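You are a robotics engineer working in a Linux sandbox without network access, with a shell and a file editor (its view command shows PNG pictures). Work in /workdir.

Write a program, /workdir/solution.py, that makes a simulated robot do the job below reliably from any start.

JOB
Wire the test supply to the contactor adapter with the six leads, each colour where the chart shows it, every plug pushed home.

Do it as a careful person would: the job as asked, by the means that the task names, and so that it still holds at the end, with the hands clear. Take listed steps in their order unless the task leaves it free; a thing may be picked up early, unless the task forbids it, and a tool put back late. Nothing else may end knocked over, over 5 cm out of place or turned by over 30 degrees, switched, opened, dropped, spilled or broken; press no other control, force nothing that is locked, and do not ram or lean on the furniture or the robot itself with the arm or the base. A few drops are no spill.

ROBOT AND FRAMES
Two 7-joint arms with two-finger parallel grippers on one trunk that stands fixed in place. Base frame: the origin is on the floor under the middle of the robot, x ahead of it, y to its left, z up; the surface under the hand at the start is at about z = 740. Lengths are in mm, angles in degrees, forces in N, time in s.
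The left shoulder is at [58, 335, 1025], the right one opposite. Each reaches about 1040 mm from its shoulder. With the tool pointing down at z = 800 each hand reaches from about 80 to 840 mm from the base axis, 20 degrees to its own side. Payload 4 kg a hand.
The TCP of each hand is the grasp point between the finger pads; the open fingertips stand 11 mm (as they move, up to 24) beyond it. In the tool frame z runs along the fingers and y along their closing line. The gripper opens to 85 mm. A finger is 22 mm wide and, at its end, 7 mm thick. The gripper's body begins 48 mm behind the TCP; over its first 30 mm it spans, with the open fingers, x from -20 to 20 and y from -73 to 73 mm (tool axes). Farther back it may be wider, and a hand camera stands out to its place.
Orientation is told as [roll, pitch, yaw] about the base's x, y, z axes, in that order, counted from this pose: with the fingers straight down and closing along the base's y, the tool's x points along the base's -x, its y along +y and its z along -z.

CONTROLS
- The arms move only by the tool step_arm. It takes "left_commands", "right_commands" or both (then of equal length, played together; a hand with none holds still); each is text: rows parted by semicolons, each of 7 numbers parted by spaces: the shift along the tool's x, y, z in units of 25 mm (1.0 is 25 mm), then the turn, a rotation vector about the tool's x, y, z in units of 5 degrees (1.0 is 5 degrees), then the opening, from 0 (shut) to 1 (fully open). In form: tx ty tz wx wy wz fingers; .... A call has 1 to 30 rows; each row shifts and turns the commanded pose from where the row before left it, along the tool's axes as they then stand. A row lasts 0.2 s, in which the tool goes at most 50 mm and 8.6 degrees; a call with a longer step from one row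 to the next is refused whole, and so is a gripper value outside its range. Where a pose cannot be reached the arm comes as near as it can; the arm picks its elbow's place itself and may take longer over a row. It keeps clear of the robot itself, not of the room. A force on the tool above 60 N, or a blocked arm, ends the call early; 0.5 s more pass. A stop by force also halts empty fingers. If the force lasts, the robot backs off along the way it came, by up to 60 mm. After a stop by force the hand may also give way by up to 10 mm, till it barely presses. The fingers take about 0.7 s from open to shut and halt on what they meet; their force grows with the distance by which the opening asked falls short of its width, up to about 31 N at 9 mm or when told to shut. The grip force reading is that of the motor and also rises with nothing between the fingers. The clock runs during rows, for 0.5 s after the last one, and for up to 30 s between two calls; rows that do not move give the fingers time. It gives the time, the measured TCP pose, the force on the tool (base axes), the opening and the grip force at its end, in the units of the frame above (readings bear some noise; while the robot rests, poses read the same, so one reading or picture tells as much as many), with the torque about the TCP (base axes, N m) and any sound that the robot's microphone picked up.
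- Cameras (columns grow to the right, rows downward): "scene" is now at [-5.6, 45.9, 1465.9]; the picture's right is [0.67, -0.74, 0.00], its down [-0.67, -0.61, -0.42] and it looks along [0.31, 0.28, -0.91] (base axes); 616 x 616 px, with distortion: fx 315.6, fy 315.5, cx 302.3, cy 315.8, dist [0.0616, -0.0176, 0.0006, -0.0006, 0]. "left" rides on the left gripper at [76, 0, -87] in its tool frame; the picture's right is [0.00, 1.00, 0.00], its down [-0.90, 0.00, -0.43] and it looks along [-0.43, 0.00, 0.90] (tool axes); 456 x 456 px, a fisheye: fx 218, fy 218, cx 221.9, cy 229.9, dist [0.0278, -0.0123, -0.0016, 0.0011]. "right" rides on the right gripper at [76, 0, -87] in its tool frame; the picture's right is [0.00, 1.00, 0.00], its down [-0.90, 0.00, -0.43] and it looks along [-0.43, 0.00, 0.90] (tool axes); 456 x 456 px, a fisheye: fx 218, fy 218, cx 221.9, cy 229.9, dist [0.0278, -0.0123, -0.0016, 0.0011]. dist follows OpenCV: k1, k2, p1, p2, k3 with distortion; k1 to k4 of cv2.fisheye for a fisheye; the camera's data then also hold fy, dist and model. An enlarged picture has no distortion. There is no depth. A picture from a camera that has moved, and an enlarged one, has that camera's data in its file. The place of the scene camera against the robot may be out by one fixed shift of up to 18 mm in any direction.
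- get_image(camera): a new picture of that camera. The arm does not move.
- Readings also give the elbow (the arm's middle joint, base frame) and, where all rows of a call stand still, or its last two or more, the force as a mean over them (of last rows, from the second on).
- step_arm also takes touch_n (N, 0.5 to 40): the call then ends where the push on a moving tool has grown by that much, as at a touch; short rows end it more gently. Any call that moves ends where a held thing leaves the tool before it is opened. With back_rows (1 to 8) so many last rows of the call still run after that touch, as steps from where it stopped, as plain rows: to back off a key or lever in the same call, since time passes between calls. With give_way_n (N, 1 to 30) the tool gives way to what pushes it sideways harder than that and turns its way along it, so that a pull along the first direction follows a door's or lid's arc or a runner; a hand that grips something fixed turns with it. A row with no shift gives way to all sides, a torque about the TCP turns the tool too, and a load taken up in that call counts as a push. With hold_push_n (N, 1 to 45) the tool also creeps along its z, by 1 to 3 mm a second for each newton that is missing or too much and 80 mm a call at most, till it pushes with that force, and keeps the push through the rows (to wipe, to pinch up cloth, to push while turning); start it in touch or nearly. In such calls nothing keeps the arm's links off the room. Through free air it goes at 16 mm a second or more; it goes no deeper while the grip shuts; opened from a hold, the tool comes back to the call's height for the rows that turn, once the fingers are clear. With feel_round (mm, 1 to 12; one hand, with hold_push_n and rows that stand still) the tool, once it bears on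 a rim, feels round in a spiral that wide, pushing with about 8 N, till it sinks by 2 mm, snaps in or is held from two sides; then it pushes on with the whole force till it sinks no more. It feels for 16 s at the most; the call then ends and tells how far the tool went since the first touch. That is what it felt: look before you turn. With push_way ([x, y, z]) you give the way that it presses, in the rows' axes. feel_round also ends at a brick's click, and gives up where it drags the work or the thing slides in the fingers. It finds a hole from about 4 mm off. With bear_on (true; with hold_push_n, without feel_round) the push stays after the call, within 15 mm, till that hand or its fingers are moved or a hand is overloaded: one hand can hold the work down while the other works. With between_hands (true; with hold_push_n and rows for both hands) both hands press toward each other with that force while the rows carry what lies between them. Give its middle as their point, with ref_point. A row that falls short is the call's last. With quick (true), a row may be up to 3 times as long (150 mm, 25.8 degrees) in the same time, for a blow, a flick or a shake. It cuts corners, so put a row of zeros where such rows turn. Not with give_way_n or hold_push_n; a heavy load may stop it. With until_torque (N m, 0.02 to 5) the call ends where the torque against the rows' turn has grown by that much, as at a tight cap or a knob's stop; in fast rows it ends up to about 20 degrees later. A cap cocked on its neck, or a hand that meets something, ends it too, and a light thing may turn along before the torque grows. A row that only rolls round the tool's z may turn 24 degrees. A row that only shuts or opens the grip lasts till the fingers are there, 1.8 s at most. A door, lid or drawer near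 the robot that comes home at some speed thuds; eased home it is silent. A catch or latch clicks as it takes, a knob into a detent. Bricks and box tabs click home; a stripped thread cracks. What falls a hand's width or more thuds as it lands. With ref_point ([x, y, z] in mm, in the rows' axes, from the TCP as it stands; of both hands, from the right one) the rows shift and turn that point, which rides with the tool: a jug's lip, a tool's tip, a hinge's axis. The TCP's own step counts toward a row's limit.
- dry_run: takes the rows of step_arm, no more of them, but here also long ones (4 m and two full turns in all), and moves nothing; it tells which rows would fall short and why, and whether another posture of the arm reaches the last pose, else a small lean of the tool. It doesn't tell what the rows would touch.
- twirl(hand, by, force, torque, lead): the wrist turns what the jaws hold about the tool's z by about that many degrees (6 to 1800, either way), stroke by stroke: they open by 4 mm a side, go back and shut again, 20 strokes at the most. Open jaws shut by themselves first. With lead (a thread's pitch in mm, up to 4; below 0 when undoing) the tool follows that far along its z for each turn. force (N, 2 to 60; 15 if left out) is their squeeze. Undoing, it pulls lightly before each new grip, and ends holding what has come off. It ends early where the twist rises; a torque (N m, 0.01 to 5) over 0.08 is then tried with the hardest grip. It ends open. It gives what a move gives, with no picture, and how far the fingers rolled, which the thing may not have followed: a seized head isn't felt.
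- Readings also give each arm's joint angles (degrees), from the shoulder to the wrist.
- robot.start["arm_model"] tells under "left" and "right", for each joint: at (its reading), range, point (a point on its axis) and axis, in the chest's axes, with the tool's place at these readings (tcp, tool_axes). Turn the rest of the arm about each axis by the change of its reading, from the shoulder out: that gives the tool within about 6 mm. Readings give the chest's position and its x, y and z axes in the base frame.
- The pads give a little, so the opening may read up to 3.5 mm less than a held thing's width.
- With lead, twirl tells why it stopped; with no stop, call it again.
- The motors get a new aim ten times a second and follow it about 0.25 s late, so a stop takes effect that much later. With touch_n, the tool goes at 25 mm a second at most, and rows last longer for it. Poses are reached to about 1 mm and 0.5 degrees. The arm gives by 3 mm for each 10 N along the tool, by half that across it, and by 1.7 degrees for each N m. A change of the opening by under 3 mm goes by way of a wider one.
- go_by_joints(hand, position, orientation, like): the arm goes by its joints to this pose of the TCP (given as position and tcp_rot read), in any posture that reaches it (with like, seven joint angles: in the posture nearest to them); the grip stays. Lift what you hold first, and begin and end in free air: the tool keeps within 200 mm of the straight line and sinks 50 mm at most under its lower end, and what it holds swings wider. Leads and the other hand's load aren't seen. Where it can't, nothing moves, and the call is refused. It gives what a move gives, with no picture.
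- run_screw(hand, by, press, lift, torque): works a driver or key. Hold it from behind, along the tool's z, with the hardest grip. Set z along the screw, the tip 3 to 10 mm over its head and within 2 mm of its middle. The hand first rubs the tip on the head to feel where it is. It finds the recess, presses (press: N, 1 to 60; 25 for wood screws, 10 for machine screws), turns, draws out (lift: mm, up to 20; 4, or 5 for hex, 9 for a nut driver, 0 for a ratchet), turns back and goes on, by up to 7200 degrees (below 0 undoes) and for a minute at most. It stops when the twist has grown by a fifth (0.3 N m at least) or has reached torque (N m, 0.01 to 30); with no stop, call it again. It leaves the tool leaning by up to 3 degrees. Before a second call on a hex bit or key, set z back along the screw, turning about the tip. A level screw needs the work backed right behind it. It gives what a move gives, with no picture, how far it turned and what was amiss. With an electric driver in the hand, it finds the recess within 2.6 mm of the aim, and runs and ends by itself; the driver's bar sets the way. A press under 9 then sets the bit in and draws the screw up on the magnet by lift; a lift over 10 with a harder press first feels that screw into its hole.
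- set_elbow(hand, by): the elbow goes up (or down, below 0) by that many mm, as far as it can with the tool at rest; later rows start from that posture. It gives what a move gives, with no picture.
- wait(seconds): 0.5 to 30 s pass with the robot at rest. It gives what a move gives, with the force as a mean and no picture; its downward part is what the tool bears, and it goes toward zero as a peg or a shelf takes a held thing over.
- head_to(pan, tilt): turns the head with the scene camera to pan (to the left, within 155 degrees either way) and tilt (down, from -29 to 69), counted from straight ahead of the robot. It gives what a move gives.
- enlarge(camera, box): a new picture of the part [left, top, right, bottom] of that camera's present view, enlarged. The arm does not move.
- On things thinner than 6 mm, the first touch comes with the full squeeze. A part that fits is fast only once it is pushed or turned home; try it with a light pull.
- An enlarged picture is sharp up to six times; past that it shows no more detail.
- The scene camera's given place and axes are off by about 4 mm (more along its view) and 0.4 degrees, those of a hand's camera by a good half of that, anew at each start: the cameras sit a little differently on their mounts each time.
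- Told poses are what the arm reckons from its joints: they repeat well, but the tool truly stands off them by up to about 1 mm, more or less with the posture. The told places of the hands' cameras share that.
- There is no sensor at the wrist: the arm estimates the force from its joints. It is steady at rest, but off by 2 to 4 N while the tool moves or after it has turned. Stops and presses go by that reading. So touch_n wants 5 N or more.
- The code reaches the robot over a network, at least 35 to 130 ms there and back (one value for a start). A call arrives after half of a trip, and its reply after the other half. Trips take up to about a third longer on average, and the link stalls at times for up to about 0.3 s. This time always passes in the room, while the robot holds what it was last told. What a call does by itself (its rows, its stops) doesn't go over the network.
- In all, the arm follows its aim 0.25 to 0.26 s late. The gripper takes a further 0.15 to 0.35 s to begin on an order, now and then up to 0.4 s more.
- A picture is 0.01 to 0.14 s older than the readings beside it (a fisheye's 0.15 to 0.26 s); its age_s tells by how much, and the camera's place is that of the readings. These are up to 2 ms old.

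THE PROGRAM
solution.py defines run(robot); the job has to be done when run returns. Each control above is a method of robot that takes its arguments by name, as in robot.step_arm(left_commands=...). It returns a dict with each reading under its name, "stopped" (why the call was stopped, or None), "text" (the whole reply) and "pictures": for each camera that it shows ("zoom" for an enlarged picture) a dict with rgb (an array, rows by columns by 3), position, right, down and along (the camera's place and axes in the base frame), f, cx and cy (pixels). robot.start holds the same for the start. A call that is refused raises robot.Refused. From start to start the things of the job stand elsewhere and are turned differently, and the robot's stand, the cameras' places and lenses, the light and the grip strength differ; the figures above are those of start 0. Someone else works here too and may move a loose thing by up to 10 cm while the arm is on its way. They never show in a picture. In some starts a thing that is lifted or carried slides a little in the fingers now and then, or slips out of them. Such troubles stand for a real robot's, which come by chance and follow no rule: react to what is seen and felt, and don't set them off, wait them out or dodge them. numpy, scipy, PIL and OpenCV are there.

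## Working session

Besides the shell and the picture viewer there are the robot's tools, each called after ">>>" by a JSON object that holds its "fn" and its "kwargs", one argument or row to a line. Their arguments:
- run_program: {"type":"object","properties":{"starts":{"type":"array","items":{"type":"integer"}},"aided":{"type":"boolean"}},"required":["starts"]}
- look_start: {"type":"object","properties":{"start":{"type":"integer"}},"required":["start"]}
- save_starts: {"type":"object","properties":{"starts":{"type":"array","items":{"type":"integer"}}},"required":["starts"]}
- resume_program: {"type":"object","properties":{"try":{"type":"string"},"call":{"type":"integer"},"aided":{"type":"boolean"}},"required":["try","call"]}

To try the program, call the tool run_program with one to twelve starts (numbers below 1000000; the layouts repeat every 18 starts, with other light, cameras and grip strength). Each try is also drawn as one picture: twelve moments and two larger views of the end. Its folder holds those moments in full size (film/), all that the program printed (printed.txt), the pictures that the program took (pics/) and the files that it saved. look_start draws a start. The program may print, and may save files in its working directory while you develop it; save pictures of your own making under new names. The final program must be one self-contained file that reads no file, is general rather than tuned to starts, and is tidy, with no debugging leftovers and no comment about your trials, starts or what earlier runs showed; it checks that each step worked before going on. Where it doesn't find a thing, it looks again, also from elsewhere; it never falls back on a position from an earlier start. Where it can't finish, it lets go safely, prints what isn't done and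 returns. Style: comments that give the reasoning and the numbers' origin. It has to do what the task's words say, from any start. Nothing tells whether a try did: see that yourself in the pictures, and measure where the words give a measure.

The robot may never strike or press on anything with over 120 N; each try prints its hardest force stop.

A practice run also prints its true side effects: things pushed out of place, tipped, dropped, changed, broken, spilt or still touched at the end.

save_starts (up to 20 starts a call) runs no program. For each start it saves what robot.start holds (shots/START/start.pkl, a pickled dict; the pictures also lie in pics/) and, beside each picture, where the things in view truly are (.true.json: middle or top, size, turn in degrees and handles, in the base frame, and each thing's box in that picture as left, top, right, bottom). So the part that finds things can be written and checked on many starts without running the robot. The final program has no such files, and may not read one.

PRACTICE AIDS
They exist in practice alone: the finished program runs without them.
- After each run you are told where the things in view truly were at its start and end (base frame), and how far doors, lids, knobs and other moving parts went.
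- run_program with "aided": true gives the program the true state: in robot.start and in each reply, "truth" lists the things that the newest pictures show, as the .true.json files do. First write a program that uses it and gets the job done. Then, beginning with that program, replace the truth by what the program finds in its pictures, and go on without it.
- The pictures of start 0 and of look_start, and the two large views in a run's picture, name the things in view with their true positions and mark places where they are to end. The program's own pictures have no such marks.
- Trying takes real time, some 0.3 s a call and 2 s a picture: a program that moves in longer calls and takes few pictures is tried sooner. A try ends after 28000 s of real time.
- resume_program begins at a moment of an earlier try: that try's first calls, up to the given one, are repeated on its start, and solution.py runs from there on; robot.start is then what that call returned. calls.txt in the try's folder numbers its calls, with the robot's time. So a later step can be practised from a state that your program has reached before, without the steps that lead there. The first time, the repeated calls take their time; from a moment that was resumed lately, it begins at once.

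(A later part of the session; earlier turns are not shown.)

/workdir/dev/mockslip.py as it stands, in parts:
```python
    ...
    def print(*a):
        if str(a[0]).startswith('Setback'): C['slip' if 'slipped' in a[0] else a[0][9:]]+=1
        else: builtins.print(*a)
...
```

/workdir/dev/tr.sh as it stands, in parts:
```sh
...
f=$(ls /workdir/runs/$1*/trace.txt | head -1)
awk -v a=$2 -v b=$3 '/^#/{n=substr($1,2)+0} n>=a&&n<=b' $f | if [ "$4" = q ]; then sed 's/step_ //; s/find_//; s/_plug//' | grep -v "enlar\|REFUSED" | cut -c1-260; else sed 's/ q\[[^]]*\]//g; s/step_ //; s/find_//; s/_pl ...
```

```bash
cd /workdir && for s in 885839 312123 45014 304594; do echo == $s; cat runs/043_start$s/printed.txt; grep "lift_off\|by_joints\|carry<" runs/043_start$s/trace.txt | sed 's/ F\[[^]]*\] w[0-9.]*//g; s/\[[0-9]*|/[/' | cut -c1-200 | head -14; done
```

```text
== 885839
#20 [56.1] step_ reach<lift_off | r [315.4,-256.2,1043.0] [0,-126] q[-28,-5,-39,111,-3,73,43]
#21 [60.0] step_ reach<lift_off | r [251.0,-211.0,1041.9] [-30,-27] q[3,-22,-47,125,15,64,98]
#22 [64.3] step_ draw<lift_off | r [251.0,-210.4,1131.6] [-30,-27] q[7,-24,-39,110,14,79,107]
#23 [68.1] step_ lift_off<pick_up | r [493.6,-48.6,1158.2] [-30,-27] q[20,28,-53,67,52,96,88]
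#32 [83.1] step_ carry<take_anew | l [577.6,4.3,895.0] [-36,-77] q[17,39,0,93,-51,41,-82] | r [508.8,-88.3,1113.1] [-30,-27] q[12,26,-53,79,51,86,87]
#33 [88.4] step_ carry<take_anew | l [598.1,20.4,1006.9] [-22,-77] q[29,35,14,69,-30,67,-111] | r [460.9,-103.5,1004.0] [-22,-27] q[5,27,-55,97,47,72,78]
#34 [96.0] step_ carry<take_anew | l [551.2,-39.8,1142.7] [-18,-77] q[37,34,17,45,-24,90,-130] | r [544.0,-74.9,852.0] [-40,-27] q[26,47,-36,102,80,66,46]
#45 [107.5] step_ carry<carry_over | l [583.1,-60.3,1096.7] [-18,-77] q[36,40,16,43,-25,87,-129] | r [478.1,-83.8,894.4] [-36,-27] q[24,38,-42,108,71,67,48]
#46 [112.9] step_ carry<carry_over | l [598.3,20.8,1006.9] [-22,-77] q[28,35,14,69,-29,67,-111] | r [460.0,-104.3,1005.6] [-22,-27] q[5,26,-55,97,46,71,79]
#47 [120.7] step_ carry<carry_over | l [698.4,-87.7,964.1] [-29,-64] q[32,51,15,50,-35,60,-129] | r [560.1,-246.3,962.8] [-15,-70] q[-6,37,-42,83,40,76,66]
== 312123
#16 [40.6] go_by by_joints<reach | r [253.2,203.3,1042.8] [-30,38] q[46,30,-55,88,56,65,104]
#17 [44.8] step_ draw<lift_off | r [253.8,203.1,1132.7] [-30,38] q[46,27,-58,75,50,76,114]
#18 [48.6] step_ lift_off<pick_up | r [349.9,197.9,1159.0] [-30,38] q[37,30,-58,66,49,77,128]
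#27 [63.6] step_ carry<take_anew | l [392.5,348.1,895.2] [-36,-71] q[-2,28,45,126,-56,70,-24] | r [382.5,194.2,1113.2] [-30,38] q[33,33,-59,72,51,70,127]
#28 [69.1] step_ carry<take_anew | l [394.8,372.4,1006.8] [-22,-72] q[17,10,52,112,-30,72,-62] | r [364.0,142.4,1005.2] [-22,38] q[27,34,-58,89,49,61,122]
#29 [76.9] step_ carry<take_anew | l [396.3,291.9,1141.9] [-18,-72] q[31,-2,40,94,-17,85,-99] | r [393.8,233.9,853.5] [-40,39] q[49,46,-30,99,95,37,73]
#40 [89.8] step_ carry<carry_over | l [411.0,281.4,1096.7] [-18,-72] q[30,1,39,99,-19,77,-96] | r [361.5,168.4,893.5] [-36,38] q[44,36,-34,108,84,36,80]
#41 [95.6] step_ carry<carry_over | l [394.2,373.1,1006.2] [-22,-71] q[17,10,52,112,-30,72,-62] | r [363.8,141.8,1005.9] [-22,38] q[27,34,-58,88,49,61,122]
#42 [103.9] step_ carry<carry_over | l [515.6,442.9,963.7] [-15,-15] q[24,26,62,105,-41,58,-111] | r [524.6,229.7,962.7] [-22,11] q[43,56,-42,45,53,76,117]
== 45014
#1 [8.4] go_by by_joints<reach | r [353.9,-518.1,1183.9] [0,148] q[26,8,71,78,-8,100,11]
#21 [57.9] step_ reach<lift_off | r [355.1,-226.8,1044.3] [0,-70] q[54,1,36,106,-1,73,92]
#22 [61.9] step_ reach<lift_off | r [307.3,-161.9,1042.6] [-30,25] q[82,-24,23,132,34,49,129]
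#23 [66.1] step_ draw<lift_off | r [307.3,-162.3,1132.2] [-30,25] q[83,-27,19,116,30,67,135]
#24 [69.9] step_ lift_off<pick_up | r [344.0,-39.1,1159.0] [-30,26] q[85,-8,24,100,23,63,139]
#26 [73.7] go_by by_joints<reach | l [373.3,405.3,1069.3] [-26,159] q[-1,15,-11,93,24,94,12]
#27 [75.8] go_by by_joints<reach | l [406.6,360.4,1000.3] [-47,105] q[6,26,-34,108,49,90,21]
#28 [77.8] go_by by_joints<reach | l [433.7,222.5,929.7] [-48,34] q[14,36,-53,124,73,83,31]
#29 [79.9] go_by by_joints<reach | l [328.7,26.4,883.2] [-40,-20] q[22,47,-75,139,98,78,39]
#36 [88.3] go_by by_joints<swing_elbow | r [345.0,-38.6,1159.9] [-30,25] q[53,-6,-4,99,17,62,144]
#37 [92.5] step_ carry<take_anew | l [357.3,56.4,893.8] [-36,-20] q[6,44,-80,138,96,69,53] | r [383.7,-51.8,1113.7] [-30,25] q[50,-4,1,106,15,51,150]
#38 [98.2] step_ carry<take_anew | l [362.7,90.6,1006.4] [-22,-28] q[-19,49,-113,118,66,83,99] | r [360.9,-91.6,1006.3] [-22,18] q[48,0,1,119,16,42,141]
#39 [105.9] step_ carry<take_anew | l [378.2,21.4,1141.8] [-18,-35] q[-6,43,-111,86,58,99,121] | r [394.9,-8.8,854.4] [-40,10] q[74,31,13,130,103,25,28]
#48 [116.2] step_ carry<carry_over | l [412.8,27.8,1096.3] [-18,-35] q[-8,49,-109,90,63,95,122] | r [356.0,-56.2,893.7] [-36,10] q[75,18,13,136,84,24,49]
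== 304594
#1 [8.3] go_by by_joints<reach | r [352.7,-521.0,1183.4] [0,148] q[24,8,70,77,-8,100,12]
#21 [56.2] step_ reach<lift_off | r [337.7,-209.1,1043.3] [-15,-88] q[67,6,34,104,10,79,57]
#22 [60.3] step_ reach<lift_off | r [286.4,-171.0,1042.4] [-30,20] q[92,-26,21,132,39,58,112]
#23 [64.5] step_ draw<lift_off | r [286.6,-171.2,1132.0] [-30,20] q[92,-28,17,117,34,75,120]
#24 [68.2] step_ lift_off<pick_up | r [362.5,-32.6,1158.3] [-30,20] q[94,-5,34,97,24,65,133]
#26 [71.8] go_by by_joints<reach | l [371.3,409.4,1064.0] [-26,156] q[-13,17,-25,92,25,96,13]
#27 [73.8] go_by by_joints<reach | l [406.3,368.2,990.8] [-45,98] q[-4,30,-44,108,50,93,24]
#28 [76.0] go_by by_joints<reach | l [440.4,229.3,921.6] [-44,31] q[6,42,-63,122,75,89,35]
#29 [78.0] go_by by_joints<reach | l [350.0,25.7,883.5] [-40,-20] q[15,54,-82,138,101,85,46]
#36 [85.4] go_by by_joints<swing_elbow | r [362.9,-33.4,1160.0] [-30,20] q[74,-4,16,97,21,64,136]
#37 [87.9] go_by by_joints<swing_elbow | r [363.0,-33.4,1160.1] [-30,20] q[41,-3,-15,96,18,63,139]
#38 [89.8] go_by by_joints<swing_elbow | r [363.0,-33.4,1160.0] [-30,20] q[14,-3,-39,95,16,62,141]
#39 [94.0] step_ carry<take_anew | l [378.5,55.8,894.6] [-36,-20] q[2,52,-86,136,98,78,58] | r [402.8,-49.2,1113.3] [-30,20] q[12,0,-36,102,18,52,144]
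#40 [99.4] step_ carry<take_anew | l [383.7,90.4,1005.1] [-22,-28] q[-19,51,-111,116,68,84,102] | r [381.4,-94.6,1006.5] [-22,20] q[2,4,-42,116,17,42,145]
```

```bash
cd /workdir && export OMP_NUM_THREADS=1 OPENBLAS_NUM_THREADS=1; cat dev/mockslip.py; (timeout 500 python3 dev/mockslip.py "[2,3]" 1 > tmp/s1.txt 2>&1 & timeout 500 python3 dev/mockslip.py "[14,5]" 2 > tmp/s2.txt 2>&1; wait); cat tmp/s1.txt tmp/s2.txt | cut -c1-220 | uniq -c | head -70
```

```text
__name__='x'
exec(open('dev/mock.py').read())
import builtins,collections
for n in eval(sys.argv[1]):
    rng=np.random.default_rng(n+100*int(sys.argv[2])); C=collections.Counter()
    def hook(m):
        H=list(m.job.body.holds) if m.job else []
        if H and rng.random()<0.004:
            h=rng.choice(H)
            if m.w[h]>9: m.w[h]=0.; return True
    def print(*a):
        if str(a[0]).startswith('Setback'): C['slip' if 'slipped' in a[0] else a[0][9:]]+=1
        else: builtins.print(*a)
    play(n,hook,int(sys.argv[2])); builtins.print('    ',dict(C))
      1 2 36s cpu, sim 815, joints 9, pics 124 blac grey red brow gree blue [-113.9   -0. ] [(-20, -20), (30, 30)] [-1, 1]
      1      {'arms': (9.1, 'press<plug_in<connect<next_step<wire:green<wire_all'), 'room': (3.4, 'take_freest<withdraw<get_clear<rest<leave_plug<plug_in<connect<next_step<wire:grey<wire_all')}
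      1      {'slip': 9}
      1 3 50s cpu, sim 1175, joints 41, pics 159 blac grey red brow gree blue [-115. -100.] [(-70, -70), (20, 20)] [-1, 1]
      1      {'room': (3.4, 'take_freest<withdraw<get_clear<rest<leave_plug<plug_in<connect<next_step<wire:blue<wire_all'), '-span': (-317.3, 'carry<take_anew<next_step<wire:grey<wire_all')}
      1      {'slip': 13}
      1 14 50s cpu, sim 1111, joints 37, pics 164 blac grey brow red gree blue [-113.   -0.] [(-20, -35), (10, 25)] [1, 1]
      1      {'arms': (18.3, 'travel<catch_free_plug<next_step<wire:green<wire_all'), 'room': (3.5, 'take_freest<withdraw<get_clear<rest<leave_plug<plug_in<connect<next_step<wire:blue<wire_all'), '-span': (-316.2, 'carry<take_an
      1      {'slip': 18}
      1 5 31s cpu, sim 670, joints 4, pics 108 blac grey red brow gree blue [-114.2   -0. ] [(-30, -30), (20, 20)] [-1, 1]
      1      {'room': (3.4, 'take_freest<withdraw<get_clear<rest<leave_plug<plug_in<connect<next_step<wire:grey<wire_all')}
      1      {'slip': 4}
```

```bash
cd /workdir && cat src/p3_view.py src/p4_box.py
```

```text
# --------------------------------------------------------------------------- pictures

class View:
    """A picture with its camera: maps between pixels and the base frame."""

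    def __init__(self, picture, gains=1.0):
        self.rgb = np.float32(picture["rgb"] * gains)
        self.place = np.array(picture["position"], float)
        self.axes = np.column_stack([picture["right"], picture["down"], picture["along"]])
        self.focal = np.array([picture["f"], picture.get("fy", picture["f"])])
        self.centre = np.array([picture["cx"], picture["cy"]])
        self.lens, self.dist = picture.get("model"), picture.get("dist")

    def pixels(self, points):
        c = (np.asarray(points, float) - self.place) @ self.axes
        x, y, z = c[..., 0], c[..., 1], c[..., 2]
        k = self.dist
        if self.lens == "fisheye":
            r = np.hypot(x, y) + 1e-9
            t = np.arctan2(r, z)
            scale = t * (1 + k[0] * t ** 2 + k[1] * t ** 4 + k[2] * t ** 6 + k[3] * t ** 8) / r
            x, y = x * scale, y * scale
        else:
            x, y = x / np.maximum(z, 1e-3), y / np.maximum(z, 1e-3)
            if k is not None:
                r2 = np.minimum(x * x + y * y, 4.0)      # the polynomial folds back beyond the corners
                scale = 1 + k[0] * r2 + k[1] * r2 ** 2 + k[4] * r2 ** 3
                x, y = (x * scale + 2 * k[2] * x * y + k[3] * (r2 + 2 * x * x),
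                        y * scale + k[2] * (r2 + 2 * y * y) + 2 * k[3] * x * y)
        return np.stack([x, y], -1) * self.focal + self.centre

    def shows(self, points, margin=2):
        uv = self.pixels(points)
        return ((uv > margin) & (uv < np.array(self.rgb.shape[1::-1]) - 1 - margin)).all(-1)

    def sample(self, points, image=None):
        """The colour (or that of another image of the same size) at points of the base frame."""
        image = self.rgb if image is None else image
        uv = self.pixels(points).astype(np.float32)
        flat = uv.reshape(-1, 2)
        padded = np.zeros((-(-len(flat) // 1024) * 1024, 2), np.float32)     # remap wants a modest 2-D map
        padded[:len(flat)] = flat
        found = cv2.remap(image, padded.reshape(-1, 1024, 2), None, cv2.INTER_LINEAR,
                          borderMode=cv2.BORDER_REPLICATE)
        return found.reshape(len(padded), -1)[:len(flat)].reshape(*uv.shape[:-1], *image.shape[2:])

    def smooth(self):
        return cv2.GaussianBlur(self.rgb, (0, 0), 0.8)

    def vivid(self):
        """The picture with its hues made stronger: a grey plug differs from the table in little else."""
        return self.smooth + 3 * cv2.GaussianBlur(self.smooth - self.smooth.mean(2, keepdims=True), (0, 0), 0.6)

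    def log_colours(self, blur=0.8):
        """Logarithms of the colours: their differences do not depend on light or colour cast."""
        return np.log(cv2.GaussianBlur(self.rgb, (0, 0), blur) + 12)

    def onto(self, point, height):
        """Where the line of sight through a point comes to this height."""
        return self.place + (point - self.place) * (height - self.place[2]) / (point[2] - self.place[2])

    def scale_at(self, point):
        """Pixels per mm."""
        return self.focal[0] / ((point - self.place) @ self.axes[:, 2])


def level_grid(centre, reach, step):
    """Points of a level square about a centre, as an array of rows and columns."""
    offsets = np.arange(-reach, reach + step / 2, step)
    x, y = np.meshgrid(offsets, offsets)
    return np.stack([x, y, np.zeros_like(x)], -1) + centre


def peaks(score, apart, count):
    """(row, column) of the highest spots of a map that lie some cells apart."""
    score, found = score.astype(float), []
    for _ in range(count):
        r, c = np.unravel_index(score.argmax(), score.shape)
        found.append((r, c))
        score[max(0, r - apart):r + apart + 1, max(0, c - apart):c + apart + 1] = -np.inf
    return found


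def moved(image, by):
    """The image sampled at each pixel plus an offset (columns, rows)."""
    return cv2.warpAffine(image, np.float32([[1, 0, -by[0]], [0, 1, -by[1]]]), image.shape[1::-1],
                          borderMode=cv2.BORDER_REPLICATE)


def edge_lines(view, points, tangents):
    """Where points of an outline lie in a picture, and the unit vectors across the outline there."""
    uv = view.pixels(points)
    along = unit(view.pixels(points + 0.1 * tangents) - uv)
    return uv, along[:, ::-1] * [1, -1]


def fit_outline(view, outline, spread, reaches, dark_left=False):
    """Pull a model's outline onto the edges of a picture.

    outline(changes) gives points and tangents; `spread` is how large each change is likely to
    be, and `reaches` how far (mm) edges are sought in each round; with dark_left only those count
    that are darker left of the tangent.  Gives the changes and the share of the outline on edges.
    """
    image = view.smooth if dark_left else view.vivid
    spread = np.array(spread, float)
    changes = np.zeros(len(spread))
    scale = view.scale_at(outline(changes)[0].mean(0))
    for reach in reaches:
        uv, across = edge_lines(view, *outline(changes))
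        span = max(2.0, reach * scale)
        steps = np.arange(-np.ceil(span) - 2, np.ceil(span) + 2.1, 0.5)
        spots = uv[:, None] + steps[:, None] * across[:, None]
        profile = np.mean([cv2.remap(image, np.float32(spots + k * across[:, None, ::-1] * [1, -1]), None,
                                     cv2.INTER_LINEAR, borderMode=cv2.BORDER_REPLICATE) for k in (-1, 0, 1)], 0)
        slope = profile[:, 4:] - profile[:, :-4]
        slope = np.linalg.norm(np.minimum(slope, 0) if dark_left else slope, axis=2)
        slope /= profile.mean((1, 2))[:, None] + 20
        before, here, after, steps = slope[:, :-2], slope[:, 1:-1], slope[:, 2:], steps[3:-3]
        merit = np.tanh(here / 0.25) * np.exp(-(steps / span) ** 2) * (here > before) * (here >= after)
        pick = np.arange(len(uv)), merit.argmax(1)
        before, here, after = before[pick], here[pick], after[pick]
        offset = steps[pick[1]] + 0.25 * np.clip((after - before) / (2 * here - before - after + 1e-9), -1, 1)
        edges = uv + offset[:, None] * across
        clear = np.tanh(here / 0.15) ** 2 * (merit[pick] > 0) * view.shows(outline(changes)[0])

        def misses(c):
            return np.sum((view.pixels(outline(c)[0]) - edges) * across, 1)

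        slopes = np.column_stack([misses(changes + 0.01 * c) + offset for c in np.diag(spread)]) * 100
        step = np.zeros(len(spread))
        for tolerance in (span, span / 2, span / 3, span / 3):
            # Edges are good to about half a pixel; far-off ones belong to something else.
            weight = clear / (1 + ((slopes @ step - offset) / tolerance) ** 2) ** 2 / 0.5 ** 2
            step = np.linalg.solve(slopes.T * weight @ slopes + np.eye(len(spread)),
                                   slopes.T * weight @ offset - changes / spread)
        changes += step * spread
    return changes, np.mean(clear * (np.abs(misses(changes)) < max(1.0, 0.25 * scale)))


def mount_error(view, tcp, axes):
    """How far (tool frame) a hand's camera truly sits from its told place, judged by where it
    sees its own fully open pads; zeros if they do not show clearly."""
    points, tangents = [], []
    for side in (1, -1):
        # A pad's outline against the room: its far edge, its end and its rounded near corner.
        corners = np.array([(-11, 42.7, -26), (-11, 42.7, 11), (9, 42.7, 11), (9, 49.2, 11)])
        for a, b in zip(corners * [1, side, 1], corners[1:] * [1, side, 1]):
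            points += list(np.linspace(a, b, 14)[3:-3])
            tangents += [side * unit(a - b)] * 8
    points, tangents = tcp + np.array(points) @ axes.T, np.array(tangents) @ axes.T
    inward = unit(np.cross(tangents, points - view.place))
    errors = np.array(list(itertools.product(np.arange(-9, 9.1, 1.5), repeat=3)))
    spots = points - (errors @ axes.T)[:, None]
    light = view.log_colours().mean(2)
    contrast = np.tanh(view.sample(spots - inward, light) - view.sample(spots + inward, light))
    rough = errors[contrast.mean(1).argmax()]
    change, support = fit_outline(view, lambda c: (points - axes @ (rough + c), tangents), (2, 2, 2),
                                  (1.5, 1.0, 1.0), dark_left=True)
    return (rough + change) * (support > 0.6)


# --------------------------------------------------------------------------- boxes and chart

# Both boxes are 220 x 100 x 45 with two rows of three sockets, each in a black ring.
SOCKET_Z = TABLE_Z + 45.0
RING_INNER, RING_OUTER = 5.0, 8.5
# (toward the chart, to the left) from the middle of a box's sockets, in the chart's reading order
SOCKET_GRID = np.array([(back, left) for back in (25.0, -25.0) for left in (42.0, 0.0, -42.0)])


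class Panel:
    """One box's field of sockets; its heading points from the front of the bench to the chart."""

    def __init__(self, middle, heading):
        self.middle, self.heading = np.array(middle, float), heading
        self.axes = np.array([level(heading), level(heading + 90), UP])
        self.sockets = self.middle + SOCKET_GRID @ self.axes[:2]

    def point(self, back, left, up=0.0):
        return self.middle + np.array([back, left, up]) @ self.axes

    def local(self, points):
        return (points - self.middle) @ self.axes.T


def block_gap(points, radii, low, high):
    """The gap between balls and a block with these corners; below 0 where they overlap."""
    beyond = np.maximum(np.array(low) - points, points - np.array(high))
    return (np.linalg.norm(beyond.clip(0), axis=-1) + beyond.max(-1).clip(None, 0) - radii).min(-1)


class Bench(Panel):
    """Both boxes, in a frame midway between them.  The left hand serves the supply, the right one
    the adapter."""

    def __init__(self, panels):
        super().__init__(np.mean([p.middle for p in panels], 0), np.mean([p.heading for p in panels]))
        self.panels = dict(zip(HANDS, panels))
        # The chart stands behind the boxes and leans back by 22 degrees.
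        self.chart_foot = self.point(105, 0, -45)
        self.chart_up = unit(UP + 0.4 * self.axes[0])

    def gap(self, balls, filled=()):
        """The gap between balls and the table, boxes, contactor, chart and the plugs in `filled`."""
        points, radii = balls[..., :3], balls[..., 3]
        supply, adapter = (self.panels[hand].local(points) for hand in HANDS)
        chart = (points - self.chart_foot) @ np.column_stack(
            [np.cross(self.axes[1], self.chart_up), self.axes[1], self.chart_up])
        gaps = [(points[..., 2] - radii - TABLE_Z).min(-1),
                block_gap(supply, radii, (-50, -67, -45), (50, 153, 0)),
                block_gap(adapter, radii, (-50, -153, -45), (50, 67, 0)),
                block_gap(adapter, radii, (-39, -144, 0), (39, -92, 50)),          # contactor
                block_gap(adapter, radii, (-22, -144, 0), (22, -92, 74)),          # its cap
                block_gap(chart, radii, (0, -1500, 0), (300, 1500, 330))]          # other charts stand in line
        return np.min(gaps + [self.plug_gap(balls, *socket) for socket in filled], 0)

    def plug_gap(self, balls, hand, index):
        """The gap to a seated plug with the stiff first piece of its cable."""
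        socket = self.panels[hand].sockets[index]
        return gap_between(balls, np.vstack([rod(socket + 6 * UP, socket + 30 * UP, 7, 4),
                                             rod(socket + 40 * UP, socket + 64 * UP, 3, 5)]))


def match_panels(response, grid, count, spare=0):
    """The best places for the socket pattern in a map of how socket-like each spot is.

    A place scores as its worst socket, after leaving out `spare` that may be hidden.
    """
    step = grid[0, 1, 0] - grid[0, 0, 0]
    headings = np.arange(-90, 90, 3.0)
    best, best_heading = np.full(response.shape, -np.inf), np.zeros(response.shape)
    for heading in headings:
        spots = np.sort([moved(response, s[:2] / step) for s in Panel(np.zeros(3), heading).sockets], 0)
        score = 0.7 * spots[spare] + 0.3 * spots.mean(0)
        best_heading[score > best] = heading
        best = np.maximum(best, score)
    return [(best[r, c], Panel(grid[r, c], best_heading[r, c])) for r, c in peaks(best, int(75 / step), count)]


def spot_panels(view):
    """Likely places of a panel in a wide picture, where a socket is only a dark dot."""
    grid = level_grid([600, 0, SOCKET_Z], 720, 3.0)[:, 90:-60]
    light = view.sample(grid, view.log_colours(0.3)).mean(2)
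    dot = cv2.GaussianBlur(light, (0, 0), 1.0)
    around = [moved(dot, 6 * level(a)[:2]) for a in np.arange(0, 360, 45.0)]
    response = np.where(view.shows(grid), np.sort(around, 0)[2] - dot, 0)
    return [panel for _, panel in match_panels(np.tanh(response / 0.3).astype(np.float32), grid, 6)]


def ring_likeness(view, grid):
    """How well the socket's ring pattern fits at each spot of a level grid (a correlation, up to 1)."""
    step = grid[0, 1, 0] - grid[0, 0, 0]
    half = int(round(11 / step))
    r = np.linalg.norm(level_grid(np.zeros(3), half * step, step), axis=2)

    def inside(radius):
        return np.clip((radius - r) / (1.5 * step) + 0.5, 0, 1)

    pattern = 1 - inside(RING_OUTER) + 0.8 * (inside(RING_INNER) - inside(2.3))
    light = view.sample(grid).mean(2)
    light = cv2.copyMakeBorder(light, half, half, half, half, cv2.BORDER_REPLICATE)
    fit = cv2.matchTemplate(light, pattern.astype(np.float32), cv2.TM_CCOEFF_NORMED)
    return np.where(view.shows(grid), fit, 0).astype(np.float32)


def find_panels(view, near):
    """The supply's and the adapter's panel in an enlarged picture, or None."""
    grid = level_grid(near, 260, 1.0)
    likeness = ring_likeness(view, grid)
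    found = match_panels(cv2.dilate(likeness, np.ones((3, 3))), grid, 2)
    if min(score for score, _ in found) < 0.45:
        return None
    a, b = (panel for _, panel in found)
    if not 130 < np.linalg.norm(a.middle - b.middle) < 260:
        return None
    panels = []
    for panel in (a, b):
        # The robot stands in front of the bench, so "toward the chart" is away from it.
        panel = Panel(panel.middle, wrapped(panel.heading + 180 * (level(panel.heading) @ panel.middle < 0)))
        rings = []
        for socket in panel.sockets:
            patch = level_grid(socket, 15, 0.5)
            rings.append(patch[tuple(peaks(ring_likeness(view, patch), 9, 1)[0])])
        offsets = panel.local(np.array(rings))[:, :2]
        twist = np.angle(np.sum((offsets @ [1, 1j]) * (SOCKET_GRID @ [1, -1j])), deg=True)
        panels.append(Panel(np.mean(rings, 0), panel.heading + twist))
    return sorted(panels, key=lambda panel: -panel.middle @ panels[0].axes[1])


def follow_panel(before, after, panel, side):
    """Where a panel of one picture stands in a later one, or None if it does not show.  It goes by the
    look of the box's whole top, whose middle lies 43 mm to that side."""
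    def top(view, place, margin):
        back, left = np.mgrid[-56 - margin:57 + margin:2, -116 - margin:117 + margin:2][..., None]
        return view.sample(place.middle + back * place.axes[0] + (left + 43 * side) * place.axes[1], view.smooth)

    look, fits = top(before, panel, 0), []
    for twist in range(-60, 61, 2):
        turned = Panel(panel.middle, panel.heading + twist)
        fit = cv2.matchTemplate(top(after, turned, 120), look, cv2.TM_CCOEFF_NORMED)
        fits.append((fit.max(), Panel(turned.point(*(2 * np.array(peaks(fit, 1, 1)[0]) - 120)), turned.heading)))
    fit, found = max(fits, key=lambda option: option[0])
    unmoved = cv2.matchTemplate(top(after, panel, 0), look, cv2.TM_CCOEFF_NORMED)[0, 0]
    if fit < 0.5:
        return None
    return found if fit > unmoved + 0.04 else panel


def fit_panel(view, panel, reach):
    """A panel as a hand's camera sees it, from the rings that show within `reach` of where they
    should; gives it with the number of rings' worth of outline that was found.

    Its height is left free, so that the error in the camera's place goes wholly into the result
    and cancels against that in a plug seen by the same camera.
    """
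    seen = view.shows(panel.sockets, 10)
    if not seen.any():
        return panel, 0.0
    shifts = level_grid(np.zeros(3), reach + 12, 1.0)
    score = sum(cv2.GaussianBlur(ring_likeness(view, shifts + socket).clip(0) ** 2, (0, 0), 1.0)
                for socket in panel.sockets[seen])
    start = panel.middle + shifts[12:-12, 12:-12][tuple(peaks(score[12:-12, 12:-12], 1, 1)[0])]
    ways = np.array([*panel.axes[:2], unit(panel.sockets[seen].mean(0) - view.place)])
    spokes = level(np.arange(0, 360, 12.0))

    def changed(changes):
        return Panel(start + changes[:3] @ ways, panel.heading + changes[3])

    def rings(changes):
        points = changed(changes).sockets[seen, None] + np.vstack([RING_OUTER * spokes, RING_INNER * spokes])
        return points.reshape(-1, 3), np.tile(np.cross(UP, np.vstack([spokes, -spokes])), (seen.sum(), 1))

    changes, support = fit_outline(view, rings, (2, 2, 4, 1), (1.6, 1.2, 0.7, 0.4), dark_left=True)
    return changed(changes), support * seen.sum()
```

```bash
cd /workdir && cat src/p*.py > solution.py && python3 -m py_compile solution.py && (python3 -m pyflakes solution.py 2>&1 | head); awk 'length>120{print FILENAME":"NR": "length}' solution.py; grep -n -i "trial\|start [0-9]\|debug\|open(\|earlier run\|truth" solution.py
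python3 - <<'EOF'
import ast,re,random
s=open('/workdir/solution.py').read(); t=ast.parse(s)
names=set()
for n in ast.walk(t):
    if isinstance(n,(ast.FunctionDef,ast.ClassDef)): names.add(n.name)
    if isinstance(n,ast.Attribute) and isinstance(n.ctx,ast.Store): names.add(n.attr)
    if isinstance(n,ast.Name) and isinstance(n.ctx,ast.Store): names.add(n.id)
print('once:',[n for n in names if len(re.findall(r'\b'+n+r'\b',s))<2])
for f in ast.walk(t):
    if isinstance(f,ast.FunctionDef):
        st={n.id for n in ast.walk(f) if isinstance(n,ast.Name) and isinstance(n.ctx,ast.Store)}|{a.arg for a in f.args.args}
        ld={n.id for n in ast.walk(f) if isinstance(n,ast.Name) and isinstance(n.ctx,ast.Load)}
        if st-ld-{'_','self'}: print(f.name,st-ld-{'_','self'})
random.seed(); print([random.randrange(100,55000)*18+l for l in (0,1,4,6,9,13,3,5,11,14,16,12)])
EOF
tail -c 200 solution.py | cat -A | tail -3
```

```text
python3.13: No module named pyflakes
once: ['run']
[834030, 500779, 727582, 629268, 848637, 852799, 737571, 439313, 451271, 186332, 835162, 647130]
nt(f"Not done: the {job.wiring[hand][index]} plug is not known to be home in the {BOX[hand]}.")$
    if not faults:$
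        print("All twelve plugs snapped home and stand where the chart shows them.")$
```

```bash
cd /workdir && cp -r src keep/src_044 && cp solution.py keep/solution_044.py && md5sum solution.py
```

```text
86e5c29daeafc52bca67de9d04c71653  solution.py
```

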